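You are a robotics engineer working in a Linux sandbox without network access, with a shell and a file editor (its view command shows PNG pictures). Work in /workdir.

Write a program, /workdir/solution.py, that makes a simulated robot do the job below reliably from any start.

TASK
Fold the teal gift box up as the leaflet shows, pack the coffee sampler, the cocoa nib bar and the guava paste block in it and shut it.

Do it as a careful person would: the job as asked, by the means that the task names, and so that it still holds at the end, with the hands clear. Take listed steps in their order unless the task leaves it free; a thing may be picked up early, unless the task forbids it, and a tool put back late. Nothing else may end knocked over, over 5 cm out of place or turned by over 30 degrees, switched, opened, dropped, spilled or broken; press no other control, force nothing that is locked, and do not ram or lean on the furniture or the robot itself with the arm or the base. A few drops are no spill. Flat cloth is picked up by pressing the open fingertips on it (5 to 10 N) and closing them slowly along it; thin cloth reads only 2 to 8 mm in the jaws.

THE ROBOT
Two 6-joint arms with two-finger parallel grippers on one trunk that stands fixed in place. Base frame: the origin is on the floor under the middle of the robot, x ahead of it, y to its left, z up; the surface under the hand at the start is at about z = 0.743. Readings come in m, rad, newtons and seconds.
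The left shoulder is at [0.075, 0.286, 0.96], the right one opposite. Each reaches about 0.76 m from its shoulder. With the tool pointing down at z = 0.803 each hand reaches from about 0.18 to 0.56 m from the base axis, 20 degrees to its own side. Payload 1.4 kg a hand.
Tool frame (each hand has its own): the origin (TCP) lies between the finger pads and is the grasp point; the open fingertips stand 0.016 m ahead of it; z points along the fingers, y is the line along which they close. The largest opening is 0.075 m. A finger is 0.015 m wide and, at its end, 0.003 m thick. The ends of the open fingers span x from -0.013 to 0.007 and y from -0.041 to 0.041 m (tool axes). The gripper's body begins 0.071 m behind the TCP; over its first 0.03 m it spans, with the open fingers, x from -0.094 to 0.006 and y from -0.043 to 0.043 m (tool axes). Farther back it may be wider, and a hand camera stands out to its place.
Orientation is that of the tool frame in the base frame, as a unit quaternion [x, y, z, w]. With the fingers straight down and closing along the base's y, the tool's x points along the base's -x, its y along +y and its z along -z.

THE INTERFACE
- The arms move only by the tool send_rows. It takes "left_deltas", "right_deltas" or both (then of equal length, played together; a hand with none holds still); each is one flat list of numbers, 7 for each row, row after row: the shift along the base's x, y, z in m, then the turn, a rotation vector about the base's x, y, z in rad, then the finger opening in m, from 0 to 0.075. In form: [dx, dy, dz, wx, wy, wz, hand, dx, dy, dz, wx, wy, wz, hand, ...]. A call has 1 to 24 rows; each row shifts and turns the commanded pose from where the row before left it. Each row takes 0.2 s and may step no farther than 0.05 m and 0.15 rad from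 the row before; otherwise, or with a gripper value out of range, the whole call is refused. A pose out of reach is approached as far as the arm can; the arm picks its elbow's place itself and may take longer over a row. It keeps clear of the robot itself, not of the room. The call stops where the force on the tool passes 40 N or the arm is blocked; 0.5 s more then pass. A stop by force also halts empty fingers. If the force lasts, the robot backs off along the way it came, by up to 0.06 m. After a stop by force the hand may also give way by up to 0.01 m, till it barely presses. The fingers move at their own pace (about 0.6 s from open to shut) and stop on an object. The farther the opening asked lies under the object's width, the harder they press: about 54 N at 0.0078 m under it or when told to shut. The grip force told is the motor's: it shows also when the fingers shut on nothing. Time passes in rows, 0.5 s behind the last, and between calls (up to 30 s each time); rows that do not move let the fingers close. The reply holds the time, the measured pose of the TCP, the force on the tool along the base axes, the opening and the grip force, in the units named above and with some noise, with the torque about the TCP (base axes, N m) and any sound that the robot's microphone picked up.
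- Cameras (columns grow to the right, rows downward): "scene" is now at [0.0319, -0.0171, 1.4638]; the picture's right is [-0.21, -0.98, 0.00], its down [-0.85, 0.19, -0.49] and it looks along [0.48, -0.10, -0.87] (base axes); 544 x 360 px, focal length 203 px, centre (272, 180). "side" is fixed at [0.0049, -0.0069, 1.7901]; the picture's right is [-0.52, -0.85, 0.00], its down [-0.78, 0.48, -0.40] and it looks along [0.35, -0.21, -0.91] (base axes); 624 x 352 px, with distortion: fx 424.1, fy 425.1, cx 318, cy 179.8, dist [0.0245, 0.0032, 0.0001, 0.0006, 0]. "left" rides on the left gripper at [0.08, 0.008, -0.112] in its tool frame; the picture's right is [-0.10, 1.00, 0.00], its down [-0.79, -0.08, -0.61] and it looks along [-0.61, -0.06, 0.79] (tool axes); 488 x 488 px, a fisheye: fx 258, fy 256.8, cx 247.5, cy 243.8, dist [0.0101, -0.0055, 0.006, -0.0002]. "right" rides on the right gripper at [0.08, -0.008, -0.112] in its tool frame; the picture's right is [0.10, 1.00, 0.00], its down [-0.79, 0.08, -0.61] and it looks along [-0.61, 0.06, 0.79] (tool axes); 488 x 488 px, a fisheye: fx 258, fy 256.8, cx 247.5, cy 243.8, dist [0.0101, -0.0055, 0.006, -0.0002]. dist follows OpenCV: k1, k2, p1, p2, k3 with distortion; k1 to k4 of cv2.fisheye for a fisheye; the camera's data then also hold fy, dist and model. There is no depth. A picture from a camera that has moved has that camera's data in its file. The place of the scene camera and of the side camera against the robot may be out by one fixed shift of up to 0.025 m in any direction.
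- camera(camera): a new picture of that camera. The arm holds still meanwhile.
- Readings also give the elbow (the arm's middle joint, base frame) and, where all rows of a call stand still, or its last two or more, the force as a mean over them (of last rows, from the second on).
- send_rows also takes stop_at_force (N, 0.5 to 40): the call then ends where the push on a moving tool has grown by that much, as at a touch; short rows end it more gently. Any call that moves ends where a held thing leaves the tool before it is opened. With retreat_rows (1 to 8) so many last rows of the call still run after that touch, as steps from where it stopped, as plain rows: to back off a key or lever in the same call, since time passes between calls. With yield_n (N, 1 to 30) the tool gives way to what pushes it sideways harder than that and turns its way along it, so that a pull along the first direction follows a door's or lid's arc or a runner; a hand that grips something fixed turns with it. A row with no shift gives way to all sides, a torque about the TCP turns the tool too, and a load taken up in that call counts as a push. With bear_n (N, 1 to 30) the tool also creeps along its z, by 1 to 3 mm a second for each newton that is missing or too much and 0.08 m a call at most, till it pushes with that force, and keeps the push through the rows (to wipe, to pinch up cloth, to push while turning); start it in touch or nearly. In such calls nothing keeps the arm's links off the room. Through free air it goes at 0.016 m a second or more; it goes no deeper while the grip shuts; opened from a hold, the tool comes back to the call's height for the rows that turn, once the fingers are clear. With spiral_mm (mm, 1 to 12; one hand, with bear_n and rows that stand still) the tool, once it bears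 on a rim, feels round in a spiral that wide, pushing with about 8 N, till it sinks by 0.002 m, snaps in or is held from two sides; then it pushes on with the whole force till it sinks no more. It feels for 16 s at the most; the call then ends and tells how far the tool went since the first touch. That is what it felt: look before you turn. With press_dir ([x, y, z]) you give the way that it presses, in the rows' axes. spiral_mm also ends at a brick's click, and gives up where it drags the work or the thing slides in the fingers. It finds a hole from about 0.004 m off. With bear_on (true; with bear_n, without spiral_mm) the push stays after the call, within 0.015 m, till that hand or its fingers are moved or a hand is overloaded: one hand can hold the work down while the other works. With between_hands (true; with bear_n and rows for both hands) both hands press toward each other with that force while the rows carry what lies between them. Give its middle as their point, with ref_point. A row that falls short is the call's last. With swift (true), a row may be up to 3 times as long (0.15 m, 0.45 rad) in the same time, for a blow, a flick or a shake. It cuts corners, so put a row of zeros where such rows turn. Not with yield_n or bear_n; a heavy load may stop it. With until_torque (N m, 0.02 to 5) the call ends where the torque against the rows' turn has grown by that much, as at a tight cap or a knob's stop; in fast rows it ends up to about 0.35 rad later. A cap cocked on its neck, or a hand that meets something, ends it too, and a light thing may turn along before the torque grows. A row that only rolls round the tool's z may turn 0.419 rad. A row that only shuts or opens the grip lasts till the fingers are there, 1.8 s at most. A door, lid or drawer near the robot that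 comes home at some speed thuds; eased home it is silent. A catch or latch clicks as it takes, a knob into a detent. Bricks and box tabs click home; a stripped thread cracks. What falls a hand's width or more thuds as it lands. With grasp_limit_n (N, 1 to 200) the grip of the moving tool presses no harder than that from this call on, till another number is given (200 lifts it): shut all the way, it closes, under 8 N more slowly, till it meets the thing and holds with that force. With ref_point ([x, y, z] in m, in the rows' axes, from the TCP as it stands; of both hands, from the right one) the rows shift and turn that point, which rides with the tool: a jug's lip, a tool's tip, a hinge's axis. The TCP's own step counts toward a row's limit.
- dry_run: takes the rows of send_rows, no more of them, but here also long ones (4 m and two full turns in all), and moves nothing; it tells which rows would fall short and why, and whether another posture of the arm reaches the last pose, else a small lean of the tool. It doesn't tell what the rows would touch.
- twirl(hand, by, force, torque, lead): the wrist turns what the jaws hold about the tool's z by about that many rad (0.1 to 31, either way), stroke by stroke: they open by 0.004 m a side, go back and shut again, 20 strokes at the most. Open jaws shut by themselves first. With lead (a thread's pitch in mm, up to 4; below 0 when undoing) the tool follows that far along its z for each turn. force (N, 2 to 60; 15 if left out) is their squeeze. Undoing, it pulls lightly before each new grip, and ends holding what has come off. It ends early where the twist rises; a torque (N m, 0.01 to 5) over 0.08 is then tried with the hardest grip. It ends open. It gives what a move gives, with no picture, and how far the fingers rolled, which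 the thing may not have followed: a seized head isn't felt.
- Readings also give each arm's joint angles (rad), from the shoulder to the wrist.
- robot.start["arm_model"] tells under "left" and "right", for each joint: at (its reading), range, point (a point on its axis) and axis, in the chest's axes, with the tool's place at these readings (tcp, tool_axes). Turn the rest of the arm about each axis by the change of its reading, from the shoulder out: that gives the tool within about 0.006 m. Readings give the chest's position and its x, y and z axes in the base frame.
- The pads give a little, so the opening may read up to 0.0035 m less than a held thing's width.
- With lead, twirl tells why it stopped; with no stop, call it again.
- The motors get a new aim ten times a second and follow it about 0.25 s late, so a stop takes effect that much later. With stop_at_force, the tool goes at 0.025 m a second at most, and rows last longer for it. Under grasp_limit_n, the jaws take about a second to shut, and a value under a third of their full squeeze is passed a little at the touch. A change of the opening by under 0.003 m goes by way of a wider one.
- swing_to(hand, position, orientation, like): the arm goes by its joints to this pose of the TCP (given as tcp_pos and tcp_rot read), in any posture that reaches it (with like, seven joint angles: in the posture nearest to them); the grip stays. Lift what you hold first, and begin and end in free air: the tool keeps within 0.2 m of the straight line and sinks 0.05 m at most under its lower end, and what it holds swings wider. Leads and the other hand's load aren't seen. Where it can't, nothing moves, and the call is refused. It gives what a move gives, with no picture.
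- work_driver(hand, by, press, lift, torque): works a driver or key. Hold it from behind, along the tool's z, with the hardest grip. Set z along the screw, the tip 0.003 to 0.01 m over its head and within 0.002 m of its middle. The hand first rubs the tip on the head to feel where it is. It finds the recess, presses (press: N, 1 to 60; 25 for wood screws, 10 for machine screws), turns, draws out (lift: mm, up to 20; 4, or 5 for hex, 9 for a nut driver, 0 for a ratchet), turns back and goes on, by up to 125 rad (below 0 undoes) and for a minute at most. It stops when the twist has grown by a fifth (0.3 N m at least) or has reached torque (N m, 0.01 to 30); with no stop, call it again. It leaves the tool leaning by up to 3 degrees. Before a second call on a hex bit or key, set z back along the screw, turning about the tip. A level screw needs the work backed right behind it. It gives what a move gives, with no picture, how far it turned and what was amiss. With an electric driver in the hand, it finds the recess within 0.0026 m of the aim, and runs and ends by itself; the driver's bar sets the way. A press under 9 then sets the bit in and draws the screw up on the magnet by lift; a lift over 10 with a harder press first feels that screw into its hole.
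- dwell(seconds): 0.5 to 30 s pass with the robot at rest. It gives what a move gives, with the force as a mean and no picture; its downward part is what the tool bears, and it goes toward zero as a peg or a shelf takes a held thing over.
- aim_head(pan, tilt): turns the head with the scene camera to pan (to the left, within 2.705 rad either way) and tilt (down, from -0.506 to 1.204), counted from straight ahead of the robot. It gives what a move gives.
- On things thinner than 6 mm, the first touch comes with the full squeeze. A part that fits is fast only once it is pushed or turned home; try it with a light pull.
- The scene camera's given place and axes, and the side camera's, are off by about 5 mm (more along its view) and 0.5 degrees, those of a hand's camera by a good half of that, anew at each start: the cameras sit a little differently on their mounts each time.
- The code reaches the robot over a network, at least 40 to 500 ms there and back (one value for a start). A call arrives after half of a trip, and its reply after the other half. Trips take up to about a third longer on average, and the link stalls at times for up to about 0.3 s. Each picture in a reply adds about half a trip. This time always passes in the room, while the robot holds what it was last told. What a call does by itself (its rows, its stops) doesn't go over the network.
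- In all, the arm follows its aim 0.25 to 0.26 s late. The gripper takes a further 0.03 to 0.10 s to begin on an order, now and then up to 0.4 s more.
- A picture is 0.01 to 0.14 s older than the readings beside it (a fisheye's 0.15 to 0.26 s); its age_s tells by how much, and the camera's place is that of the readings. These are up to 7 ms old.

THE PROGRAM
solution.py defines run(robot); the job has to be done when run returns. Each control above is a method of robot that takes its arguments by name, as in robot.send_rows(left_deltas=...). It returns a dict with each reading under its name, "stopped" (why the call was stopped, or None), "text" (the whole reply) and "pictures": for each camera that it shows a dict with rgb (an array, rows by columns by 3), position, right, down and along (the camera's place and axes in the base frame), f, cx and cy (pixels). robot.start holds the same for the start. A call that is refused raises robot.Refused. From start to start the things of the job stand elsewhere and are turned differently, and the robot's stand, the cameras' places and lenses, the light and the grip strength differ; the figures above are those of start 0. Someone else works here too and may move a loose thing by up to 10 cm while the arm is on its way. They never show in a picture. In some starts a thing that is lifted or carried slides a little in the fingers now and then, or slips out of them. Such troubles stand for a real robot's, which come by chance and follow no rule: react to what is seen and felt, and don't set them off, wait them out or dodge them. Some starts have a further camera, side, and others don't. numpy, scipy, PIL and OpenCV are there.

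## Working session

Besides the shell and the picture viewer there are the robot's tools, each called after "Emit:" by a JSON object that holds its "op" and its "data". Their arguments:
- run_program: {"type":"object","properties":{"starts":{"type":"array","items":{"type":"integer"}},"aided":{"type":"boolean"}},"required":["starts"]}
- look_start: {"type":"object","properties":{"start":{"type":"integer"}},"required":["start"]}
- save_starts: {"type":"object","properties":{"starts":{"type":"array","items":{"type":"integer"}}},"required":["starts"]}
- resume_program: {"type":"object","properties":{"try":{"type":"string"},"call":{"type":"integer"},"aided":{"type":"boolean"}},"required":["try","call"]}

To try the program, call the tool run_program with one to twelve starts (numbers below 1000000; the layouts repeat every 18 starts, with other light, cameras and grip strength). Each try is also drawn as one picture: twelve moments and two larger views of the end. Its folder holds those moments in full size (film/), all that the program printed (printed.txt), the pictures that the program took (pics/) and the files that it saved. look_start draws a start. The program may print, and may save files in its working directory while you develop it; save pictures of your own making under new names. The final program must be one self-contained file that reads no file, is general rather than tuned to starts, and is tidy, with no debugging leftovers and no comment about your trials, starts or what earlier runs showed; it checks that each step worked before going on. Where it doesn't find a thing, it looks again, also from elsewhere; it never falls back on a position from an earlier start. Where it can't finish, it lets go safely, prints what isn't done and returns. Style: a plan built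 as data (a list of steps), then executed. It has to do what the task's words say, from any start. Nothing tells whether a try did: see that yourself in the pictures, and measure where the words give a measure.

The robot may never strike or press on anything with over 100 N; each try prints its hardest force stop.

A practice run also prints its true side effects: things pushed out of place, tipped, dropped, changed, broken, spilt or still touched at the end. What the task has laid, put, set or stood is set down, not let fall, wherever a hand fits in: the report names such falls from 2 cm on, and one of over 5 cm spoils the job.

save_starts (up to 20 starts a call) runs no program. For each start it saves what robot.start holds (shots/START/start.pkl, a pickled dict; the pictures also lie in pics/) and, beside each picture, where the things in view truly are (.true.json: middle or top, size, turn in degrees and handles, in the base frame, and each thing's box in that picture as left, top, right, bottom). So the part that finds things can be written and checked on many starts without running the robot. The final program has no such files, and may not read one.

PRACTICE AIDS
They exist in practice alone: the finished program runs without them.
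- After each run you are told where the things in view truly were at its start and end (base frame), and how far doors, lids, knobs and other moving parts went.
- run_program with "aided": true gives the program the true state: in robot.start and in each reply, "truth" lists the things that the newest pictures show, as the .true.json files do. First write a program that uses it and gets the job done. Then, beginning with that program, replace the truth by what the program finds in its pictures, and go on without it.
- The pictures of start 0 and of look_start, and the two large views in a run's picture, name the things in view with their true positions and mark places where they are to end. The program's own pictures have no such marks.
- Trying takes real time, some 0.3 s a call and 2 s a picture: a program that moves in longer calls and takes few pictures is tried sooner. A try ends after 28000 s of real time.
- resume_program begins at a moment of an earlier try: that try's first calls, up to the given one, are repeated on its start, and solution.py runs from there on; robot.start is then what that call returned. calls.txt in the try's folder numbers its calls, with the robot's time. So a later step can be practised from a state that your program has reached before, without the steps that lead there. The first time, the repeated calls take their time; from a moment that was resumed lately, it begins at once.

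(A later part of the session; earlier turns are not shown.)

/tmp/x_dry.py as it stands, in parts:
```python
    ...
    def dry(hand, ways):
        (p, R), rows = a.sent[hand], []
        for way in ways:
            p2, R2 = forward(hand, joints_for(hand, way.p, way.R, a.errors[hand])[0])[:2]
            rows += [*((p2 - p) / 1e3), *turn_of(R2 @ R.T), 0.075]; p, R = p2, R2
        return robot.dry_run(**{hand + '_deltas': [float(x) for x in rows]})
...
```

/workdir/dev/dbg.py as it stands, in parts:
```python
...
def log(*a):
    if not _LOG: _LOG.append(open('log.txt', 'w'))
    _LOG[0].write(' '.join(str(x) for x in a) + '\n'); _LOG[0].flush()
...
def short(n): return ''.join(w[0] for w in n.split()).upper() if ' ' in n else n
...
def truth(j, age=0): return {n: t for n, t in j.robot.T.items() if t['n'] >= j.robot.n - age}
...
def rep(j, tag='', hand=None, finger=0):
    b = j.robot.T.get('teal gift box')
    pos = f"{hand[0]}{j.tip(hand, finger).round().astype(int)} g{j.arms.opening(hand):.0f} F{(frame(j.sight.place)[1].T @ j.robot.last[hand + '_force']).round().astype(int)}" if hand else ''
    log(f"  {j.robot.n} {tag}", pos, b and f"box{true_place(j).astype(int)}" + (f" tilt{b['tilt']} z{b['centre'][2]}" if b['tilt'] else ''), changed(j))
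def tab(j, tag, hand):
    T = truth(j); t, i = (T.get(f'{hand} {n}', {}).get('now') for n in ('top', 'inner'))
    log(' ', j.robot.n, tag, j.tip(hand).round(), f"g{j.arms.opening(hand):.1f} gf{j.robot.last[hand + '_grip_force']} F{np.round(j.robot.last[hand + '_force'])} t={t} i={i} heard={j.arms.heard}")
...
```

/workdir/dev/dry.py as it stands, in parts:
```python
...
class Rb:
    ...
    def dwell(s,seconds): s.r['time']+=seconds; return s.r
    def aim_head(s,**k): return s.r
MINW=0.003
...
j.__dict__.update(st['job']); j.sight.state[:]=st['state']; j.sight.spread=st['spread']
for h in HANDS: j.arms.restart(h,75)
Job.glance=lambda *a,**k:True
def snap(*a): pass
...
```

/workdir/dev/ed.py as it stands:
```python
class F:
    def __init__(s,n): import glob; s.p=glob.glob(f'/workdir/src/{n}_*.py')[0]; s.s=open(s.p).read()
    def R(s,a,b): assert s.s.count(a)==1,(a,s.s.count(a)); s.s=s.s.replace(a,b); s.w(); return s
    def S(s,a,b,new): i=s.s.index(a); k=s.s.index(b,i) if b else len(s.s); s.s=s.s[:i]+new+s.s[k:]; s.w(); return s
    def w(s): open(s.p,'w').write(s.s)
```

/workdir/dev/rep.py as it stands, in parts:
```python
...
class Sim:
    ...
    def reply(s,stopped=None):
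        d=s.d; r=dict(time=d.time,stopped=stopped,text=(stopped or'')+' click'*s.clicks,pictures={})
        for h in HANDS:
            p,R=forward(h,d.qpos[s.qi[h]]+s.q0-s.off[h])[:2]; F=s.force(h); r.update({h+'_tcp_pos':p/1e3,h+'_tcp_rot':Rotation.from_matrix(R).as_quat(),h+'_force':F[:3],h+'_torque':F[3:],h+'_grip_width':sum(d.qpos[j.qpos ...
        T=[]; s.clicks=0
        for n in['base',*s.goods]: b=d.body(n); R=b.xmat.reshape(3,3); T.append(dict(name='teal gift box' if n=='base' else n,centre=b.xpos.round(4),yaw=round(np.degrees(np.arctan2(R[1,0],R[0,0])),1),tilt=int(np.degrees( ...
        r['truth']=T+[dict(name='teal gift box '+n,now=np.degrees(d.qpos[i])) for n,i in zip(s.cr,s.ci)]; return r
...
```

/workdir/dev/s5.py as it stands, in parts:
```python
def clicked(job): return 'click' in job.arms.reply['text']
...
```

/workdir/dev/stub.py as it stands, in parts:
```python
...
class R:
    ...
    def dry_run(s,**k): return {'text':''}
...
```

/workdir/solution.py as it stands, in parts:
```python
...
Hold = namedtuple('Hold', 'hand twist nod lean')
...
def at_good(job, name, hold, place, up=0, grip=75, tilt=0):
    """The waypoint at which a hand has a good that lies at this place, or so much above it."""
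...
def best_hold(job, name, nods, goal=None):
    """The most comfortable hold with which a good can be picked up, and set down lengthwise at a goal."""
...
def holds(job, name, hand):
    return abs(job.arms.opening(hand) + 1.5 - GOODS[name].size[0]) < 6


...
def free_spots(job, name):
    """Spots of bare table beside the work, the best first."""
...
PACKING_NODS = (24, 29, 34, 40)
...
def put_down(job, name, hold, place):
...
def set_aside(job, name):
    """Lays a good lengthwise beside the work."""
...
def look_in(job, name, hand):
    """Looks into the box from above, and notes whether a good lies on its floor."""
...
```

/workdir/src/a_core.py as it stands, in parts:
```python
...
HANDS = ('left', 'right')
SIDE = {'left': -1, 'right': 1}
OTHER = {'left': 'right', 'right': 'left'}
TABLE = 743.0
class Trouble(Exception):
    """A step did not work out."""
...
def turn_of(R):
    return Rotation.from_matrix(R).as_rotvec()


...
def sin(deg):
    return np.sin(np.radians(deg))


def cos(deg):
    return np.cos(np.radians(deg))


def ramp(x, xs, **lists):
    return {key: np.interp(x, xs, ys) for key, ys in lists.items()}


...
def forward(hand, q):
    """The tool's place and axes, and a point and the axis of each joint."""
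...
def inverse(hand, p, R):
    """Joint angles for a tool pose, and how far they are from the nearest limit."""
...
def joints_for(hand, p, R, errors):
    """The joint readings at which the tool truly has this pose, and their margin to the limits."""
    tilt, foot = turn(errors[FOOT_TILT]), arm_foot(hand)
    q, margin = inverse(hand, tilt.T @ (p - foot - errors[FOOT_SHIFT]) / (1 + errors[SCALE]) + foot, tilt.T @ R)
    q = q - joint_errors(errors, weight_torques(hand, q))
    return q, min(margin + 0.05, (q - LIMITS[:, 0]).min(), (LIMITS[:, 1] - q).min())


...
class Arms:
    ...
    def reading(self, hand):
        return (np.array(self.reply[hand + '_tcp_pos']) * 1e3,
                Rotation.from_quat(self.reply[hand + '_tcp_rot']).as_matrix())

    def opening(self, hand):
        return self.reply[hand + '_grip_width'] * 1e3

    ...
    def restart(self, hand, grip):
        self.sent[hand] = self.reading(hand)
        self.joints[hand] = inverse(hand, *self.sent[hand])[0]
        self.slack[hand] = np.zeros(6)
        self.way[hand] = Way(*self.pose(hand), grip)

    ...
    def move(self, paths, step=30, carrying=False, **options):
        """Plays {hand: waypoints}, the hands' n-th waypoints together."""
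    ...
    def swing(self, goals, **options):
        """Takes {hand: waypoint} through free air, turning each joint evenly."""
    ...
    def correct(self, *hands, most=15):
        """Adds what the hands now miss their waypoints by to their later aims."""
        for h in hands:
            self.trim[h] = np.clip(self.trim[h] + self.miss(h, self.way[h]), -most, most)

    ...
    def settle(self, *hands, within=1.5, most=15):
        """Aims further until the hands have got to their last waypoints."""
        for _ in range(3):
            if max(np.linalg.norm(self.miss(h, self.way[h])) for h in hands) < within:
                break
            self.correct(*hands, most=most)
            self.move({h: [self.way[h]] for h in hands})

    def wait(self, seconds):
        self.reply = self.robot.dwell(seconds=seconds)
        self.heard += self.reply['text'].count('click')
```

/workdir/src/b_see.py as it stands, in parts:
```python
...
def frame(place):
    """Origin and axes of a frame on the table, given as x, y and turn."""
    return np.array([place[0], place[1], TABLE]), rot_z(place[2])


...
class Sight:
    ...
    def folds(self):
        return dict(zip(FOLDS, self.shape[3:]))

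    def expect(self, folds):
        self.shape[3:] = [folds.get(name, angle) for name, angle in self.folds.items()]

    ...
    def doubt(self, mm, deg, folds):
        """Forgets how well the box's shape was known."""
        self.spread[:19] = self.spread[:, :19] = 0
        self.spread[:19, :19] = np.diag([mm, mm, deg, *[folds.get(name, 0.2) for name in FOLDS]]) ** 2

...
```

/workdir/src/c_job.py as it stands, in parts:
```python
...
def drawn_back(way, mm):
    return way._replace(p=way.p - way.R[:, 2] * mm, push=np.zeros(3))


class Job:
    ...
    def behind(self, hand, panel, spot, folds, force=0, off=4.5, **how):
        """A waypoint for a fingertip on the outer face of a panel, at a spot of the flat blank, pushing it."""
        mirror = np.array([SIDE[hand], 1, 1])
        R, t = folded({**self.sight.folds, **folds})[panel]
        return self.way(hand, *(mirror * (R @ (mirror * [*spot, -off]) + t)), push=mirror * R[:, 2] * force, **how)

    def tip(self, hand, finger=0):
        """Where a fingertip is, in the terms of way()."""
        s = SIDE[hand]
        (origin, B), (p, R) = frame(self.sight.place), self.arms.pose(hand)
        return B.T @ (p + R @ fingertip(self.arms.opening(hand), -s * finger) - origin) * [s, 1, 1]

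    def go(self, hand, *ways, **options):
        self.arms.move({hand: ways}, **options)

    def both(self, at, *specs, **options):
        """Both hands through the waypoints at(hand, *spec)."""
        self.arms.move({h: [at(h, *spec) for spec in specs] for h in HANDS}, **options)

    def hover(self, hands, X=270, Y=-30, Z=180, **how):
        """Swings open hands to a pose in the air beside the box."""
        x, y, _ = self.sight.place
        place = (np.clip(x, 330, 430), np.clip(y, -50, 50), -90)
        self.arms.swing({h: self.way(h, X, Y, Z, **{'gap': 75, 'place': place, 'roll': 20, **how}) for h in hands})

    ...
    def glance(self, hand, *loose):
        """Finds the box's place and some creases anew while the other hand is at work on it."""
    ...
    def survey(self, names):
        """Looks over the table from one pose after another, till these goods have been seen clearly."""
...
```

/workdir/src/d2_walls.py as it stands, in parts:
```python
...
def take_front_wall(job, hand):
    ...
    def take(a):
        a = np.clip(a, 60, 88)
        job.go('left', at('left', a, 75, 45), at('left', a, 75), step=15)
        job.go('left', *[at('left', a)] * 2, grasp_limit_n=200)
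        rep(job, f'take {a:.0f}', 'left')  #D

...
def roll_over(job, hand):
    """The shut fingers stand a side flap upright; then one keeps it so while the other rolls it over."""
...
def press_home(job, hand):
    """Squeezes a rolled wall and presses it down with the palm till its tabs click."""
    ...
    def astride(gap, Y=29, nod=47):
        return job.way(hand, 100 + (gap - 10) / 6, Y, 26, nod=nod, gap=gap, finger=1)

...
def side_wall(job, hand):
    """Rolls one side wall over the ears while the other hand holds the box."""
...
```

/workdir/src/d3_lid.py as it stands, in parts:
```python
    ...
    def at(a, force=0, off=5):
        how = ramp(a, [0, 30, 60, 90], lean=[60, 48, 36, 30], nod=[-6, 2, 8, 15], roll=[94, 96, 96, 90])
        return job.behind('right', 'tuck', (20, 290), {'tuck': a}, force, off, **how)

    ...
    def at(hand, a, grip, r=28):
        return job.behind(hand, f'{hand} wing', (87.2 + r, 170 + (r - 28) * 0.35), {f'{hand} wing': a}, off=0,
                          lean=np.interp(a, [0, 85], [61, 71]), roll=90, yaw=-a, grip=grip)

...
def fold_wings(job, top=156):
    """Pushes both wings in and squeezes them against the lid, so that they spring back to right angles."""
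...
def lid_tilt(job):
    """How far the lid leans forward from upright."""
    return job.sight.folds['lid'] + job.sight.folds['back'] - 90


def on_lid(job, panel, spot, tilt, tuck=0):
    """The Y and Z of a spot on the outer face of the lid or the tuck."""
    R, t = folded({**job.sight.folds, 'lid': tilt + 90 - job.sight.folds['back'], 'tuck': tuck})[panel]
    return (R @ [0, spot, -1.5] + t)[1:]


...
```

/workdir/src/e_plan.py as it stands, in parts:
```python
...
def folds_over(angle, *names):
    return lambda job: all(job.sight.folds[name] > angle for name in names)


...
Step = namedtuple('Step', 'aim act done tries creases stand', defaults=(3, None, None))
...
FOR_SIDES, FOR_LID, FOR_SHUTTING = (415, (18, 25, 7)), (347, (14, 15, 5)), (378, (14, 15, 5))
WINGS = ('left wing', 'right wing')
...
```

Emit:
{"op": "run_program", "data": {"starts": [0], "aided": true}}

```text
start 0: the program ran to its end; ended at 12 s after 25 calls; force stops 0; side effects: none; picture: runs/073_start0/film.png
truly, at the start (base frame, m): teal gift box middle [0.292, -0.061, 0.744], turned -117.0 degrees; coffee sampler middle [0.227, 0.172, 0.753], turned 57.0 degrees; teal gift box inside top [0.295, -0.063, 0.746], turned -117.0 degrees; cocoa nib bar middle [0.474, 0.234, 0.751], turned -112.0 degrees; guava paste block middle [0.447, -0.566, 0.751], turned -110.0 degrees; teal gift box right back ear middle [0.318, -0.212, 0.744], turned to 0.0 degrees (shut 90.0, open 0.0); teal gift box right lid wing middle [0.408, -0.245, 0.744], turned to 0.0 degrees (shut 90.0, open 0.0); teal gift box right outer wall middle [0.232, -0.177, 0.744], turned to 0.0 degrees (shut 90.0, open 0.0); teal gift box right wall top middle [0.216, -0.209, 0.744], turned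 to 0.0 degrees (shut 90.0, open 0.0); teal gift box back wall middle [0.376, -0.104, 0.744], turned to -0.0 degrees (shut 90.0, open 0.0); teal gift box right inner wall middle [0.2, -0.241, 0.744], turned to 0.0 degrees (shut 90.0, open 0.0); teal gift box lid middle [0.458, -0.146, 0.744], turned to -0.0 degrees (shut 90.0, open 0.0); teal gift box left front ear middle [0.265, 0.09, 0.744], turned to -0.0 degrees (shut 90.0, open 0.0); teal gift box left outer wall middle [0.352, 0.056, 0.744], turned to 0.0 degrees (shut 90.0, open 0.0); teal gift box right front ear middle [0.153, -0.128, 0.744], turned to -0.0 degrees (shut 90.0, open 0.0); teal gift box front wall middle [0.208, -0.018, 0.744], turned to 0.0 degrees (shut 90.0, open 0.0)
truly, at the end (base frame, m): teal gift box middle [0.292, -0.061, 0.744], turned -117.0 degrees; coffee sampler middle [0.227, 0.172, 0.753], turned 57.0 degrees; teal gift box inside top [0.295, -0.063, 0.746], turned -117.0 degrees; cocoa nib bar middle [0.474, 0.234, 0.751], turned -112.0 degrees; guava paste block middle [0.447, -0.566, 0.751], turned -110.0 degrees; teal gift box right lid wing middle [0.408, -0.245, 0.744], turned to 0.0 degrees (shut 90.0, open 0.0); teal gift box right back ear middle [0.318, -0.212, 0.744], turned to 0.0 degrees (shut 90.0, open 0.0); teal gift box lid middle [0.458, -0.146, 0.744], turned to -0.0 degrees (shut 90.0, open 0.0); teal gift box left inner wall middle [0.384, 0.119, 0.744], turned to 0.0 degrees (shut 90.0, open 0.0); teal gift box right wall top middle [0.216, -0.209, 0.744], turned to 0.0 degrees (shut 90.0, open 0.0); teal gift box right inner wall middle [0.2, -0.241, 0.744], turned to 0.0 degrees (shut 90.0, open 0.0); teal gift box tuck flap middle [0.537, -0.186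, 0.744], turned to -0.0 degrees (shut 90.0, open 0.0); teal gift box right outer wall middle [0.232, -0.177, 0.744], turned to 0.0 degrees (shut 90.0, open 0.0); teal gift box back wall middle [0.376, -0.104, 0.744], turned to -0.0 degrees (shut 90.0, open 0.0); teal gift box left wall top middle [0.368, 0.088, 0.744], turned to 0.0 degrees (shut 90.0, open 0.0); teal gift box left front ear middle [0.265, 0.09, 0.744], turned to -0.0 degrees (shut 90.0, open 0.0)
truly, parts that move: teal gift box right back ear turns from 90 (shut) to 0 (open) degrees: 0 at the start, 0 to 0 on the way, 0 at the end; teal gift box right lid wing turns from 90 (shut) to 0 (open) degrees: 0 at the start, 0 to 0 on the way, 0 at the end; teal gift box right outer wall turns from 90 (shut) to 0 (open) degrees: 0 at the start, 0 to 0 on the way, 0 at the end; teal gift box right wall top turns from 90 (shut) to 0 (open) degrees: 0 at the start, 0 to 0 on the way, 0 at the end; teal gift box back wall turns from 90 (shut) to 0 (open) degrees: -0 at the start, -0 to -0 on the way, -0 at the end; teal gift box right inner wall turns from 90 (shut) to 0 (open) degrees: 0 at the start, 0 to 0 on the way, 0 at the end; teal gift box lid turns from 90 (shut) to 0 (open) degrees: -0 at the start, -0 to -0 on the way, -0 at the end; teal gift box left front ear turns from 90 (shut) to 0 (open) degrees: -0 at the start, -0 to -0 on the way, -0 at the end
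```

```bash
cd /workdir/runs; cut -c1-330 073_start0/log.txt
```

```text
[232, 424, 39.0] Hold(hand='left', twist=0, nod=24, lean=0) Hold(hand='left', twist=0, nod=20, lean=-8)
   0 20 0.04 [240. 414. 764.] [250. 402. 935.] ['stopped', 'left hand would fall short', 'truth', 'pictures'] left hand would fall short: row 2 (row 2: the arm would meet the robot's body; short by 0.025 m and 0.0 rad; no clear posture reaches the last pose from here; it does with the tool turned by [-0.157, 
   180 -30 0.27 [233. 423. 765.] [309. 329. 887.] ['stopped', 'every row is in reach', 'truth', 'pictures'] every row is in reach
   180 -20 0.1 [231. 425. 766.] [293. 349. 907.] ['stopped', 'every row is in reach', 'truth', 'pictures'] every row is in reach
[227, 172, 57.0] None Hold(hand='left', twist=168, nod=-10, lean=15)
   180 -30 0.19 [228. 172. 765.] [329. 106. 887.] ['stopped', 'every row is in reach', 'truth', 'pictures'] every row is in reach
[217, -305, -53.0] None Hold(hand='right', twist=24, nod=-10, lean=15)
   0 -30 0.09 [ 218. -304.  765.] [ 314. -232.  887.] ['stopped', 'every row is in reach', 'truth', 'pictures'] every row is in reach
[220, 160, -90.0] None None
   0 -30 0.19 [221. 160. 765.] [342. 160. 887.] ['stopped', 'every row is in reach', 'truth', 'pictures'] every row is in reach
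[235, 320, 31.0] Hold(hand='left', twist=156, nod=24, lean=0) Hold(hand='left', twist=180, nod=-10, lean=8)
   180 -30 0.32 [235. 319. 765.] [298. 215. 887.] ['stopped', 'every row is in reach', 'truth', 'pictures'] every row is in reach
   180 -20 0.19 [234. 322. 766.] [285. 238. 907.] ['stopped', 'every row is in reach', 'truth', 'pictures'] every row is in reach
   180 -10 0.06 [233. 324. 766.] [270. 262. 922.] ['stopped', 'every row is in reach', 'truth', 'pictures'] every row is in reach
[242, 301, 61.0] None Hold(hand='left', twist=180, nod=-10, lean=15)
   180 -30 0.3 [243. 301. 765.] [349. 242. 887.] ['stopped', 'every row is in reach', 'truth', 'pictures'] every row is in reach
   180 -20 0.11 [240. 302. 766.] [326. 254. 907.] ['stopped', 'every row is in reach', 'truth', 'pictures'] every row is in reach
[380, 375, -90.0] Hold(hand='left', twist=0, nod=24, lean=0) Hold(hand='left', twist=0, nod=20, lean=0)
   0 -20 0.09 [378. 375. 766.] [476. 375. 907.] ['stopped', 'every row is in reach', 'truth', 'pictures'] every row is in reach
   0 -10 0.35 [375. 375. 766.] [447. 375. 922.] ['stopped', 'every row is in reach', 'truth', 'pictures'] every row is in reach
   0 0 0.58 [372. 375. 766.] [416. 375. 932.] ['stopped', 'every row is in reach', 'truth', 'pictures'] every row is in reach
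   0 10 0.81 [370. 375. 765.] [384. 375. 936.] ['stopped', 'every row is in reach', 'truth', 'pictures'] every row is in reach
   0 20 0.54 [367. 375. 764.] [352. 375. 935.] ['stopped', 'every row is in reach', 'truth', 'pictures'] every row is in reach
   0 30 0.23 [365. 375. 763.] [320. 375. 928.] ['stopped', 'every row is in reach', 'truth', 'pictures'] every row is in reach
   0 40 0.06 [363. 375. 761.] [290. 375. 916.] ['stopped', 'every row is in reach', 'truth', 'pictures'] every row is in reach
[380, -480, -90] Hold(hand='right', twist=0, nod=24, lean=0) Hold(hand='right', twist=0, nod=20, lean=0)
   0 -10 0.27 [ 375. -480.  766.] [ 447. -480.  922.] ['stopped', 'every row is in reach', 'truth', 'pictures'] every row is in reach
   0 0 0.52 [ 372. -480.  766.] [ 416. -480.  932.] ['stopped', 'every row is in reach', 'truth', 'pictures'] every row is in reach
   0 10 0.74 [ 370. -480.  765.] [ 384. -480.  936.] ['stopped', 'every row is in reach', 'truth', 'pictures'] every row is in reach
   0 20 0.54 [ 367. -480.  764.] [ 352. -480.  935.] ['stopped', 'every row is in reach', 'truth', 'pictures'] every row is in reach
   0 30 0.23 [ 365. -480.  763.] [ 320. -480.  928.] ['stopped', 'every row is in reach', 'truth', 'pictures'] every row is in reach
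   0 40 0.06 [ 363. -480.  761.] [ 290. -480.  916.] ['stopped', 'every row is in reach', 'truth', 'pictures'] every row is in reach
```

```bash
cd /workdir/dev; cp -r ../src /tmp/src_071; python3 - <<'E'
from ed import F
a=F('a')
a.R("""        self.sent, self.joints, self.slack, self.way = {}, {}, {}, {}
""","""        self.sent = {h: self.reading(h) for h in HANDS}     # the poses that the robot was last told
        self.adrift = set()                                 # the hands for which a stop has left that in doubt
        self.joints, self.slack, self.way = {}, {}, {}
""")
a.R("""    def restart(self, hand, grip):
        self.sent[hand] = self.reading(hand)
        self.joints[hand] = inverse(hand, *self.sent[hand])[0]
""","""    def restart(self, hand, grip):
        \"\"\"Makes the hand's next move begin where the hand is.\"\"\"
        self.joints[hand] = inverse(hand, *self.reading(hand))[0]
""")
a.R("""    def eased(self, hand, way):""","""    def reaches(self, hand, *ways):
        \"\"\"Whether the robot itself finds these waypoints within reach.\"\"\"
        poses = [self.sent[hand]] + [forward(hand, joints_for(hand, way.p, way.R, self.errors[hand])[0])[:2] for way in ways]
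        rows = [float(x) for (p, R), (p_next, R_next) in zip(poses, poses[1:])
                for x in (*(p_next - p) / 1e3, *turn_of(R_next @ R.T), 0.075)]
        return 'fall short' not in self.robot.dry_run(**{hand + '_deltas': rows})['text']

    def eased(self, hand, way):""")
a.R("""                for h in HANDS if stop else short:
                    self.restart(h, self.way[h].grip)
""","""                for h in HANDS if stop else short:
                    self.sent[h] = self.reading(h)
                    self.adrift.add(h)
                    self.restart(h, self.way[h].grip)
""")
a.R("""        self.move(paths, step=45, **options)
""","""        self.move(paths, step=45, **options)
        for h in self.adrift & set(goals):
            self.pin_down(h)

    def pin_down(self, hand):
        \"\"\"Tells the robot outright where a hand in free air is meant to be.\"\"\"
        p, R = self.sent[hand]
        try:
            self.reply = self.robot.swing_to(hand=hand, position=(p / 1e3).tolist(), like=list(self.reply[hand + '_joint angles']),
                                             orientation=Rotation.from_matrix(R).as_quat().tolist())
        except self.robot.Refused as refusal:
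            log('  pin refused', refusal)  #D
            return
        if not self.reply['stopped']:
            self.adrift.remove(hand)
""")
d=F('d1')
d.S("def best_hold(","def holds(",'''def best_hold(job, name, nods, goal=None):
    """The most comfortable hold with which a good can be picked up, and set down lengthwise at a goal."""
    place, rated = job.goods[name], []
    hand = 'left' if place[1] > 0 else 'right'
    for flip, skew, nod, lean in product((0, 180), (0, -12, 12, -24, 24), nods, (0,) if goal is None else (0, -8, 8, -15, 15)):
        hold, ways, margin = Hold(hand, flip + skew, nod, lean), [], 0.25
        for spot in [place] if goal is None else [place, (*goal, -90 - hold.twist)]:
            if margin > 0.03:
                ways += [at_good(job, name, hold, spot, up) for up in (100, 55, 0)]
                margin = min(margin, job.arms.margin(hand, *ways[-3:]))
        if margin > 0.03:
            rated.append((abs(skew) / 100 + abs(lean) / 100 + abs(nod - 25) / 600 - margin, hold, ways))
    return next((hold for _, hold, ways in sorted(rated, key=lambda r: r[0])[:25] if job.arms.reaches(hand, *ways)), None)


''')
d.R("""    job.go(hand, at(35, 0), carrying=True)
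    return hold
""","""    job.go(hand, at(35, 0), carrying=True)
    if not holds(job, name, hand):
        raise Trouble(f'the {name} did not come along')
    return hold


@contextmanager
def minding(job, name, hold):
    \"\"\"Lays a held good back where it came from, if it cannot be taken where it should go.\"\"\"
    origin = job.goods[name]
    try:
        yield
    except (Trouble, job.robot.Refused):
        if holds(job, name, hold.hand) and job.arms.way[hold.hand].grip == 0:
            job.arms.restart(hold.hand, 0)
            way = job.arms.way[hold.hand]
            job.go(hold.hand, way._replace(p=np.r_[way.p[:2], max(way.p[2], TABLE + 100)]), carrying=True)
            job.go(hold.hand, at_good(job, name, hold, origin, 90, 0), carrying=True)
            put_down(job, name, hold, origin)
        raise
""")
d.R('''    """Spots of bare table beside the work, the best first."""''','''    """Spots of bare table beside the work, the best first. The last ones are too near to pack from."""''')
d.R("np.arange(200.0, 620, 6), np.arange(-560.0, 560, 6)","np.arange(200.0, 680, 6), np.arange(-580.0, 580, 6)")
d.R("np.float32(y + v + 560)","np.float32(y + v + 580)")
d.R("product(range(320, 540, 30), np.sign(y0) * np.array([375, 410, 445, 480]))","product(range(320, 600, 30), np.sign(y0) * np.array([375, 410, 445, 480, 515]))")
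d.R("""spots.append((np.hypot(x - x0, y - y0) + 0.6 * abs(x - 400), (x, y)))
    return [spot for _, spot in sorted(spots)]""","""spots.append((np.hypot(x - x0, y - y0) + 0.6 * abs(x - 400), (x, y)))
    spots = [spot for _, spot in sorted(spots)]
    return [spot for spot in spots if spot[0] >= 380][:12] + [spot for spot in spots if spot[0] < 380]""")
d.R("for spot in free_spots(job, name)[:10]:","for spot in free_spots(job, name):")
d.R("""    put_down(job, name, hold, np.array([*chosen['spot'], -90 - hold.twist]))
""","""    with minding(job, name, hold):
        put_down(job, name, hold, np.array([*chosen['spot'], -90 - hold.twist]))
""")
d.S("    job.arms.swing({hand: at(SIDE[hand] * 250, 45)}","    rep(job, 'down'","""    with minding(job, name, hold):
        job.arms.swing({hand: at(SIDE[hand] * 250, 45)}, carrying=True)
        job.go(hand, at(SIDE[hand] * 190, 90), carrying=True)
        job.go(hand, at(entry, 90), at(entry, 66), carrying=True)
        job.arms.settle(hand)
        rep(job, 'over', hand); snap(job, hand, 'over')  #D
        job.go(hand, at(entry, 27), step=15, carrying=True)
        job.arms.settle(hand)
        job.go(hand, at(entry, 4), at(slot, 2), at(slot, 0), step=8, carrying=True)
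""")
a.R("from collections import namedtuple\n","from collections import namedtuple\nfrom contextlib import contextmanager\n")
E
grep -n "slip\|left the tool\|TROUBLE" ../runs/071_start51/log.txt | cut -c1-220; awk '/^== 1a/,/^== 3a/' ../runs/071_start51/log.txt | cut -c1-200 | head -40
```

```text
44:  !92 t=153 stopped in row 2 (right hand): the held thing left the tool; the commanded pose is now the measured one
45:PRINT   trouble: stopped in row 2 (right hand): the held thing left the tool; the commanded pose is now the measured one
46:TROUBLE Trouble('stopped in row 2 (right hand): the held thing left the tool; the commanded pose is now the  ['set_aside:987', 'put_down:967', 'swing:276']
== 1a lay the coffee sampler ready call 29 t=48
  spot coffe 0.92 [534. 134.  22.] true[540 139  10  22]
  36 grip l[294 209   5] g46 F[0 2 2] box[ 304 -134  -95] 
aside Hold(hand='left', twist=180, nod=30, lean=0) {'spot': (410, 375.0)}
  spot coffe 0.91 [412. 377.  88.] true[417 380  10  90]
== 2a lay the cocoa nib bar ready call 42 t=71
  spot cocoa 0.94 [478. 281. 159.] true[482 284   8 160]
  50 grip l[426 142   5] g40 F[1 0 5] box[ 304 -134  -95] 
aside Hold(hand='left', twist=180, nod=30, lean=0) {'spot': (530, 375.0)}
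  spot cocoa 0.94 [528. 377.  92.] true[533 382   8  91]
== 3a lay the guava paste block ready call 56 t=95
```

```bash
cd /workdir/runs; for s in 36 44 49; do awk '/^== 20a/,/^== 23a/' 071_start$s/log.txt | grep -E "spot|over|down|grip" | cut -c1-120; done; grep -E "raised" 071_start{36,37,38,50}/log.txt | cut -c1-100;  awk '/^== 18a/,/^== 20a/' 071_start50/log.txt | cut -c1-150
```

```text
  spot coffe 0.91 [384. 375.  92.] true[380 377  10  90]
  526 grip l[379 -49   6] g45 F[0 0 1] box[418  -4 -91] LI=89 LT=90
  533 over l[44 -1 78] g45 F[ 0 -1 -4] box[418  -4 -91] 
  537 down l[46  2 14] g45 F[-2 -4  2] box[418  -4 -91] 
  spot coffe 0.9 [429.  44.  93.] true[427  44  13  92]
  spot cocoa 0.91 [500. 375. 270.] true[497 377   8 -90]
  555 grip l[380  70   6] g39 F[ 1 -4  0] box[418  -4 -91] 
  562 over l[-14  -1  71] g39 F[ 0 -1 -3] box[418  -4 -91] 
  568 down l[-11   8  13] g39 F[7 4 3] box[418  -4 -91] 
  spot cocoa 0.89 [431.  -7. 264.] true[428  -8  11 -97]
  spot guava 0.92 [ 456. -560.  252.] true[ 447 -566    8 -110]
  587 grip r[554  37   4] g42 F[-1 -2  2] box[418  -4 -91] 
  594 over r[52  0 77] g42 F[-1 -1 -4] box[418  -4 -91] 
  598 down r[50  4 10] g42 F[-1  2  0] box[418  -4 -91] 
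  spot guava 0.89 [426. -54. 264.] true[426 -56  11 -96]
  spot coffe 0.88 [380. 375.  90.] true[395 375  10  89]
  582 grip l[379 -61   9] g45 F[ 0 -1  1] box[431  -8 -93] LBE=90 LI=90 LT=90
  589 over l[40  0 82] g45 F[-3 -2 -1] box[431  -8 -93] 
  593 down l[41  5 16] g45 F[1 0 5] box[431  -8 -93] 
  spot coffe 0.89 [428.  36.  88.] true[440  35  13  88]
  spot cocoa 0.92 [555. 402. 303.] true[571 402   8 -58]
  610 grip l[411 110   3] g40 F[-1  2  4] box[431  -8 -93] 
  617 over l[-17   3  78] g40 F[-8 -8 -1] box[431  -8 -93] 
  621 down l[-8  4  7] g40 F[ 1 -1  3] box[431  -8 -93] 
  spot cocoa 0.9 [427. -11. 264.] true[439 -13  11 -97]
  spot guava 0.92 [ 498. -342.  114.] true[ 509 -345    8  114]
  640 grip r[333  94   4] g41 F[1 0 2] box[431  -8 -93] 
  645 over r[51  1 77] g41 F[-4  2 -1] box[431  -8 -93] 
  648 down r[51  2 11] g41 F[1 0 3] box[431  -8 -93] 
  spot guava 0.9 [424. -61.  86.] true[436 -64  11  84]
  spot coffe 0.91 [402. 376.  90.] true[398 377  10  90]
  686 grip l[383 -48   9] g45 F[-1  0  0] box[427  -8 -93] LBE=90 LFE=90 LI=89 LT=90
  693 over l[43 -2 78] g45 F[-1 -2 -3] box[427  -8 -92] 
  698 down l[43  8 19] g45 F[2 0 4] box[428  -9 -92] 
  spot coffe 0.85 [439.  36.  92.] true[440  35  13  91]
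  spot cocoa 0.94 [526. 379. 270.] true[523 380   8 -90]
  721 grip l[391  79   5] g40 F[ 2 -3  6] box[429 -10 -92] 
  727 over l[-15  -1  73] g40 F[-1 -3 -3] box[429 -10 -92] 
  733 down l[-10   4   7] g40 F[5 3 4] box[429 -10 -92] 
  spot cocoa 0.89 [433. -14. 266.] true[433 -14  11 -96]
  spot guava 0.93 [ 412. -376.   90.] true[ 412 -375    8   91]
  752 grip r[365  -9   4] g41 F[-1 -3  2] box[430 -10 -92] 
  759 over r[52  0 76] g41 F[-5  5 -2] box[430 -10 -92] 
  763 down r[51  2 13] g41 F[ 3 -3  2] box[431 -11 -91] 
  spot guava 0.9 [434. -64.  84.] true[438 -67  11  84]
071_start36/log.txt:  391 raised l[ 96 -10  77] g0 F[-1  5 -3] box[417  -7 -92] front=81 LO=89 LT=3
071_start36/log.txt:  416 raised r[ 94 -13  88] g0 F[ 2 -1 -3] box[416  -6 -92] front=82 RBE=88 RI=3
071_start36/log.txt:  449 raised r[ 94 -14  87] g0 F[ 2  1 -4] box[424  -8 -93] RBE=89 RO=89
071_start36/log.txt:  498 raised l[ 96 -11  78] g0 F[-3 -2 -2] box[413  -2 -89] front=90 LO=90
071_start37/log.txt:  426 raised l[ 94 -10  87] g0 F[-1 -1 -3] box[423  -3 -91] LI=35 LO=83 LT=6
071_start37/log.txt:  449 raised r[ 96 -12  87] g0 F[ 2  0 -2] box[423  -2 -91] RI=29 RO=84 RT=7
071_start37/log.txt:  481 raised r[ 97 -12  85] g0 F[ 1  1 -2] box[424   1 -92] RO=86
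071_start37/log.txt:  536 raised r[ 93 -19  78] g0 F[-1  6 -1] box[436  -1 -83] 
071_start37/log.txt:  611 raised r[ 96 -21  76] g0 F[ 0  0 -3] box[426  -3 -88] 
071_start38/log.txt:  441 raised l[ 97 -12  85] g0 F[-2 -1 -4] box[405  -3 -90] front=82 LBE=88 LI=2
071_start38/log.txt:  462 raised r[ 95 -11  87] g0 F[ 2  2 -2] box[404  -3 -90] RI=32 RO=85 RT=5
071_start38/log.txt:  497 raised r[ 95 -12  86] g0 F[ 1  2 -2] box[405   0 -89] tilt1 z0.746 RO=87
071_start38/log.txt:  558 raised r[ 92 -11  84] g0 F[ 2  5 -3] box[403   8 -83] tilt1 z0.746 
071_start38/log.txt:  649 raised r[ 91 -10  85] g0 F[ 1  0 -3] box[413  -1 -90] LO=11
071_start50/log.txt:  580 raised l[96 -8 76] g0 F[-3 -1 -4] box[427  -7 -90] front=82 LI=25 LO=88 LT
071_start50/log.txt:  605 raised r[ 95 -11  86] g0 F[ 3  0 -2] box[428  -6 -90] RBE=88 RI=30 RO=86 R
071_start50/log.txt:  643 raised r[ 96 -14  84] g0 F[ 3 -4 -2] box[434  -8 -91] RBE=90 RO=89
071_start50/log.txt:  690 raised l[95 -7 78] g0 F[-2 -1 -4] box[422   1 -89] front=91 LO=90
== 18a roll the right side wall over the ears call 613 t=1184
  621 front wall r[ 41 -67  40] g2 F[1 0 0] box[433  -9 -90] RBE=85 RI=25 RO=48 RT=2
  631 ear l[91 34 40] g2 F[ 0 -1  2] box[433  -9 -90] 
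  636 square l[92 24 27] g2 F[-1 -5 16] box[433  -9 -90] tilt1 z0.746 back=86 front=92
  637 square r[ 43 -60  41] g3 F[ 2 -8  8] box[433  -9 -90] tilt1 z0.746 
  643 raised r[ 96 -14  84] g0 F[ 3 -4 -2] box[434  -8 -91] RBE=90 RO=89
  644 spread r[125  -6  57] g54 F[1 0 5] box[431  -5 -93] LBE=94 LFE=95 RBE=96 RI=42 RT=13
  645 half r[98 -7 49] g48 F[ 3 -4  4] box[431  -4 -94] RBE=92 RI=48 RT=65
  647 rolled r[ 99 -12  25] g34 F[0 1 4] box[431  -4 -94] front=86 RFE=89 RI=60 RT=93
  650 squeezed [98. 26. 26.] g8.8 gf54.4 F[1. 0. 1.] t=70.5 i=109.6 heard=0
  !651 t=1252 heard: click, click
  651 palm10 [97. 26. 20.] g9.6 gf19.4 F[-9. -4. 21.] t=79.7 i=100.6 heard=2
  652 palm18 [97. 25. 15.] g9.6 gf19.3 F[-6. -2. 24.] t=79.8 i=100.5 heard=2
  653 palm21 [98. 23. 12.] g9.7 gf12.3 F[-4. -1. 26.] t=79.8 i=100.5 heard=2
  654 palm21 [98. 23. 11.] g9.9 gf6.5 F[-6. -2. 27.] t=79.8 i=100.5 heard=2
  655 palm21 [98. 24. 12.] g9.9 gf6.5 F[-5. -0. 27.] t=79.8 i=100.5 heard=2
  656 open [91. 28. 19.] g25.8 gf0.1 F[ 1.  3. -2.] t=80.3 i=99.0 heard=2
 look (433, 0.9, 1704) [442.  14. -83.] err[-1.7  0.9 -0.2] front=86(86) back=87 LO=41(38) RFE=90(90) RO=90(90) RT=90(80) RI=90(99)
== 19a roll the left side wall over the ears call 663 t=1271
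-- bring [415.   0. -90.]
  670 front wall l[ 42 -63  41] g2 F[ 0 -1  0] box[446  13 -83] LBE=90 LFE=89 LO=38 RI=99
 look (412, 0.88, 1665) [418.   3. -89.] err[-0.9  1.6  0. ] RT=90(80) RI=90(99)
  685 front wall r[ 42 -64  38] g2 F[ 3 -3  1] box[422   1 -89] RT=80
  690 raised l[95 -7 78] g0 F[-2 -1 -4] box[422   1 -89] front=91 LO=90
  691 spread l[133   3  52] g54 F[-7 -2  8] box[422   0 -89] LFE=92 LI=38 LT=21
  692 half l[95 -1 43] g49 F[-1  2  3] box[422   0 -90] LI=49 LT=70
  694 rolled l[98 -8 18] g35 F[2 1 3] box[422   0 -90] LI=57 LT=98
  697 squeezed [88. 31. 22.] g8.5 gf54.5 F[-2. -1.  3.] t=68.7 i=111.3 heard=2
  !698 t=1335 heard: click, click
  698 palm10 [89. 30. 18.] g9.1 gf18.9 F[-10.   3.  27.] t=80.5 i=99.8 heard=4
  699 palm18 [91. 28. 13.] g9.1 gf19.0 F[-9.  3. 31.] t=81.3 i=99.1 heard=4
  700 palm21 [91. 27. 11.] g9.5 gf12.3 F[-6.  1. 32.] t=91.5 i=88.9 heard=4
  701 palm21 [91. 27. 11.] g9.7 gf6.8 F[-6. -0. 31.] t=91.5 i=88.9 heard=4
  702 palm21 [91. 27. 11.] g9.7 gf6.8 F[-7.  0. 31.] t=91.5 i=88.9 heard=4
  703 open [81. 32. 21.] g26.4 gf0.1 F[-6. -0.  3.] t=91.7 i=87.7 heard=4
 look (322, 0.86, 1494) [420.  -8. -91.] err[-1.4  1.   0.2] front=91(91) LBE=90(90) LO=90(90) LT=90(92) LI=90(88) RT=90(81) RI=90(98)
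== 20a pack the coffee sampler call 710 t=1354
```

```bash
cd /workdir/dev; python3 - <<'E'
from ed import F
d=F('d1')
d.R("""        if holds(job, name, hold.hand) and job.arms.way[hold.hand].grip == 0:
""","""        job.goods.pop(name, None)
        if holds(job, name, hold.hand) and job.arms.way[hold.hand].grip == 0:
""")
d.R("""    del job.goods[name]
    job.spot(job.sight.take(hand), name, place, 140)""","""    job.goods.pop(name, None)
    job.spot(job.sight.take(hand), name, place, 140)""")
d.R("""    if name in job.goods and not best_hold(job, name, PACKING_NODS):
        set_aside(job, name)
""","""    if name not in job.goods:
        look_in(job, name, 'left')
        if name in job.packed:
            return
        job.survey([name])
    if name in job.goods and not best_hold(job, name, PACKING_NODS):
        set_aside(job, name)
""")
w=F('d2')
w.R('''# ---------------------------------------------------------------- the first creases''','''def carry_by_sides(job, goal):
    """Both hands take the box between their fingertips and slide it to a new place."""
    def at(hand, X, Z, force=0, place=None):
        return job.way(hand, X, -5, Z, lean=38, roll=90, gap=60, push=(-force, 0, 0), place=place)

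    job.arms.swing({h: at(h, 170, 120) for h in HANDS})
    job.both(at, (125, 28))
    job.arms.settle(*HANDS, within=3)
    job.both(at, (102, 28), (102, 28, 6), (102, 28, 6, goal), step=10)
    job.sight.place[:] = goal
    job.both(at, (102, 28), (130, 32), (170, 120), step=15)


# ---------------------------------------------------------------- the first creases''')
w.S("def roll_over(","def press_home(",'''def roll_over(job, hand):
    """The fingers stand a side flap upright; then one keeps it so while the other rolls it over.

    That one pushes near the creases, so that the first of them gives way before the second.
    """
    at, arc = partial(on_side_flap, job, hand), partial(behind_side_flap, job, hand)

    def cradle(a):
        return job.way(hand, 100 + 52 * cos(a), -12, 2 + 52 * sin(a), finger=1, push=(-2 * sin(a), 0, 2 * cos(a)),
                       **ramp(a, [25, 88], lean=[56, 22], nod=[15, 25], gap=[75, 48]))

    job.hover([hand])
    if job.sight.folds[f'{hand} top'] + job.sight.folds[f'{hand} inner'] > 58:
        job.arms.swing({hand: drawn_back(cradle(25), 100)})
        job.go(hand, *map(cradle, (25, 40, 56, 72, 88)), step=10)
    else:
        job.arms.swing({hand: arc(32, 0, 170)})
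        job.go(hand, arc(25, 0, 90))
        job.go(hand, arc(40, 0), arc(56, 1), arc(72), arc(88), step=10)
        rep(job, 'raised', hand, 1)  #D
        job.arms.trim[hand][2] += np.clip(84 - job.tip(hand)[2], 0, 10)
        job.go(hand, arc(88), *[at(96, 84, 22, 23, 54, 2)] * 3, at(76, 83, 33, 23, 54, 2), step=8)
    rep(job, 'spread', hand, 1); walls(job, hand)  #D
    job.go(hand, at(70, 73, 27, 25, 44, 2, 4), at(67, 60, 20, 25, 39, 1, 5), step=8)
    rep(job, 'half', hand, 1); walls(job, hand)  #D
    job.sight.expect({f'{hand} outer': 55, f'{hand} top': 45, f'{hand} inner': 60})
    job.go(hand, at(68, 45, 10, 25, 35, 0, 5), at(69, 26, 0, 25, 35, 0, 2), step=8)
    job.arms.wait(3)
    rep(job, 'rolled', hand, 1); walls(job, hand)  #D


''')
w.S("    heard = job.arms.heard\n    job.go(hand, astride(32","def side_wall(",'''    heard = job.arms.heard
    job.go(hand, astride(32, 10, 35), step=8)
    for _ in range(3):
        job.go(hand, astride(26), step=8)
        job.go(hand, astride(18), *[at(26, 0)] * 7, grasp_limit_n=200)
        tab(job, 'squeezed', hand)  #D
        if not 4.5 < job.arms.opening(hand) < 15:
            raise Trouble(f'the {hand} side flap did not roll over')
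        with suppress(Blocked):
            for press, squeeze in ((10, 18), (18, 18), (21, 12), (24, 7), (25, 4)):
                job.go(hand, *[at(13, 0, press)] * 3, step=8, grasp_limit_n=squeeze)
                tab(job, f'palm{press}', hand)  #D
            job.go(hand, *[at(13, 26, 22)] * 3, *[at(13, 26, 27)] * 3, grasp_limit_n=200)
            tab(job, 'open', hand)  #D
        job.go(hand, *[at(20, 26, 3)] * 3, grasp_limit_n=200)
        tab(job, 'eased', hand)  #D
        if job.arms.heard > heard:
            break


''')
w.R("""    roll_over(job, hand)
    press_home(job, hand)
""","""    heard = job.arms.heard
    try:
        roll_over(job, hand)
        press_home(job, hand)
    finally:
        if job.arms.heard > heard:
            job.clicked.add(hand)
""")
a=F('a')
a.R("import contextmanager","import contextmanager, suppress")
a.R('''    """A step did not work out."""
''','''    """A step did not work out."""


class Blocked(Trouble):
    """A move was stopped by the force on a hand."""
''')
a.R("""                    raise Trouble(stop)
""","""                    raise (Blocked if 'force' in stop else Trouble)(stop)
""")
l=F('d3')
l.R("""    rep(job, 'lid', 'left')  #D
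""","""    rep(job, 'lid', 'left')  #D
    if not 0.8 < job.arms.opening('left') < 8:
        raise Trouble('the hand missed the lid')
""")
l.S("def fold_wings(","def lid_tilt(",'''def fold_wing(job, hand, top=156):
    """Pushes a wing in and squeezes it against the lid, so that it springs back to a right angle.

    The other hand holds the box by its front wall.
    """
    name, other = f'{hand} wing', OTHER[hand]
    inward = frame(job.sight.place)[1][:, 0] * -SIDE[hand]
    hold = partial(on_front_wall, job, other)

    def at(a, force=0, gap=None, r=35, out=-2, off=4):
        across = r * sin(a) - off * cos(a) + 1.5
        way = job.behind(hand, name, (87.2 + r, 192), {name: a}, 0, off, lean=64, roll=-90, finger=1, gap=gap or across)
        return way._replace(push=inward * force, p=way.p - inward * out)

    now = job.sight.folds[name]
    job.hover([hand])
    take_front_wall(job, other)
    job.go(other, hold(press=14), step=8)
    flip(job, [hand], -65)
    job.go(hand, at(now, 0, 60, 44, 70), at(now, 0, 60, 44, 22))
    job.arms.settle(hand, within=2)
    for a, gap, r in ((66, 60, 43), (82, 60, 40), (98, 56, 37), (112, 50, 35)):
        job.go(hand, at(a, max(0.07 * (a - now * 0.7), 0), gap, r), step=10)
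        job.arms.correct(hand)
        rep(job, f'wing{a}', hand, 1)  #D
    job.go(hand, *[at(116, 5)] * 2, at(128, 6))
    job.arms.correct(hand)
    job.go(hand, at(135, 6), at(145, 6), *[at(top, 5, off=1.5)] * 3, step=10, grasp_limit_n=200)
    job.arms.settle(hand, within=3)
    rep(job, 'top', hand, 1)  #D
    job.sight.expect({name: 92})
    job.arms.wait(10)
    job.arms.trim[hand] *= 0.3
    job.go(hand, at(135), at(115, 0, 48), at(95, 0, 58), at(85, 0, 58), at(85, 0, 58, 35, 80), step=15)
    job.go(other, hold(), *[hold(40)] * 3, hold(40, 100), step=15)
    flip(job, [hand], -65)
    flip(job, [hand], 60)


''')
l.R("""        Y, Z = on_lid(job, 'lid', 222, tilt)
        return job.way('left', 60 + up, Y,""","""        Y, Z = on_lid(job, 'lid', 218, tilt)
        return job.way('left', 44 + max(up - 20, 0), Y,""")
l.R("job.glance('left', 'lid')","job.glance('left')")
l.R("at(now, 0, 55), at(now, 0, 16))","at(now, 0, 60), at(now, 0, 20))")
c=F('c')
c.R('''    def glance(self, hand, *loose):
        """Finds the box's place and some creases anew while the other hand is at work on it."""''','''    def glance(self, hand):
        """Finds the box's place anew while the other hand is at work on it."""''')
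c.R("sight.doubt(25, 6, dict.fromkeys(loose, 20))","sight.doubt(25, 6, {'lid': 3})")
e=F('e')
e.R("""    Step('fold the wings in', fold_wings, folds_over(86, *WINGS), 3, WINGS, FOR_LID),
""","""    *[Step(f'fold the {hand} wing in', partial(fold_wing, hand=hand), folds_over(86, f'{hand} wing'), 4, [f'{hand} wing'],
           FOR_WINGS) for hand in HANDS],
""")
e.R("FOR_SIDES, FOR_LID, FOR_SHUTTING = (415, (18, 25, 7)), (347, (14, 15, 5)), (378, (14, 15, 5))",
"FOR_SIDES, FOR_PACKING = (415, (18, 25, 7)), (385, (55, 35, 12))\nFOR_LID, FOR_WINGS, FOR_SHUTTING = (347, (14, 15, 5)), (347, (16, 20, 7)), (378, (14, 15, 5))")
e.R("""name in job.packed, 4, [],
           (385, (55, 35, 12))) for""","""name in job.packed, 4, [],
           FOR_PACKING) for""")
e.R("means = carry_by_front if job.sight.folds['front'] > 70 else drag","means = carry_by_sides if lid_tilt(job) > 22 else carry_by_front if job.sight.folds['front'] > 70 else drag")
E
cat >> dbg.py <<'E'
def walls(j, hand):
    T = truth(j); log('     ', ' '.join(f"{short(n)}={T[n]['now']:.0f}" for n in ('front', 'back', 'lid', *[f'{hand} {p}' for p in ('front ear', 'back ear', 'outer', 'top', 'inner', 'wing')]) if n in T))
E
python3 - <<'E'
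s=open('/workdir/dev/dry.py').read()
s=s.replace("    def aim_head","    def dry_run(s,**k): return {'text':'every row is in reach'}\n    def swing_to(s,**k): return s.r\n    def aim_head").replace("for h in HANDS: j.arms.restart(h,75)","for h in HANDS: j.arms.restart(h,75); j.arms.sent[h]=j.arms.reading(h)")
open('/workdir/dev/dry.py','w').write(s)
E
R=../runs/071_start44
python3 dry.py $R/state_25a.pkl "j.sight.place[:]=berth(347)
for h in HANDS: fold_wing(j,h)
for x,y,a in ((331,20,-83),(363,-20,-97),(363,20,-97),(331,-20,-83)):
  j.sight.place[:]=(x,y,a); j.sight.expect({'left wing':48,'right wing':48}); log('--',x,y,a); rep=lambda *a,**k:0
  for h in HANDS:
    try: fold_wing(j,h)
    except Trouble as e: log(e); j.let_go()
" | cut -c1-200
python3 dry.py $R/state_25a.pkl "
for p in ((330,40,-80),(420,-50,-105),(378,0,-90),(450,60,-70)):
  j.sight.place[:]=p; log(p)
  try: carry_by_sides(j,berth(378))
  except Trouble as e: log(e); j.let_go()
" | cut -c1-200
```

```text
  front wall right [ 41. -60.  39.] margin 0.71 stand 84
  wing66 left [103.  24. 134.] margin 0.4 stand 201
  wing82 left [ 93.  24. 132.] margin 0.37 stand 199
  wing98 left [ 82.  26. 133.] margin 0.3 stand 199
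  wing112 left [ 74.  28. 129.] margin 0.25 stand 199
  top left [ 57.  45. 138.] margin 0.12 stand 201
  front wall left [ 42. -61.  39.] margin 0.71 stand 84
  wing66 right [103.  24. 134.] margin 0.42 stand 201
  wing82 right [ 93.  24. 131.] margin 0.34 stand 199
  wing98 right [ 82.  26. 133.] margin 0.27 stand 199
  wing112 right [ 74.  28. 128.] margin 0.22 stand 199
  top right [ 57.  45. 139.] margin 0.09 stand 201
-- 331 20 -83
-- 363 -20 -97
-- 363 20 -97
-- 331 -20 -83
took 571.9000000000076 s 295 calls
(330, 40, -80)
(420, -50, -105)
(378, 0, -90)
(450, 60, -70)
took 48.40000000000123 s 28 calls
```

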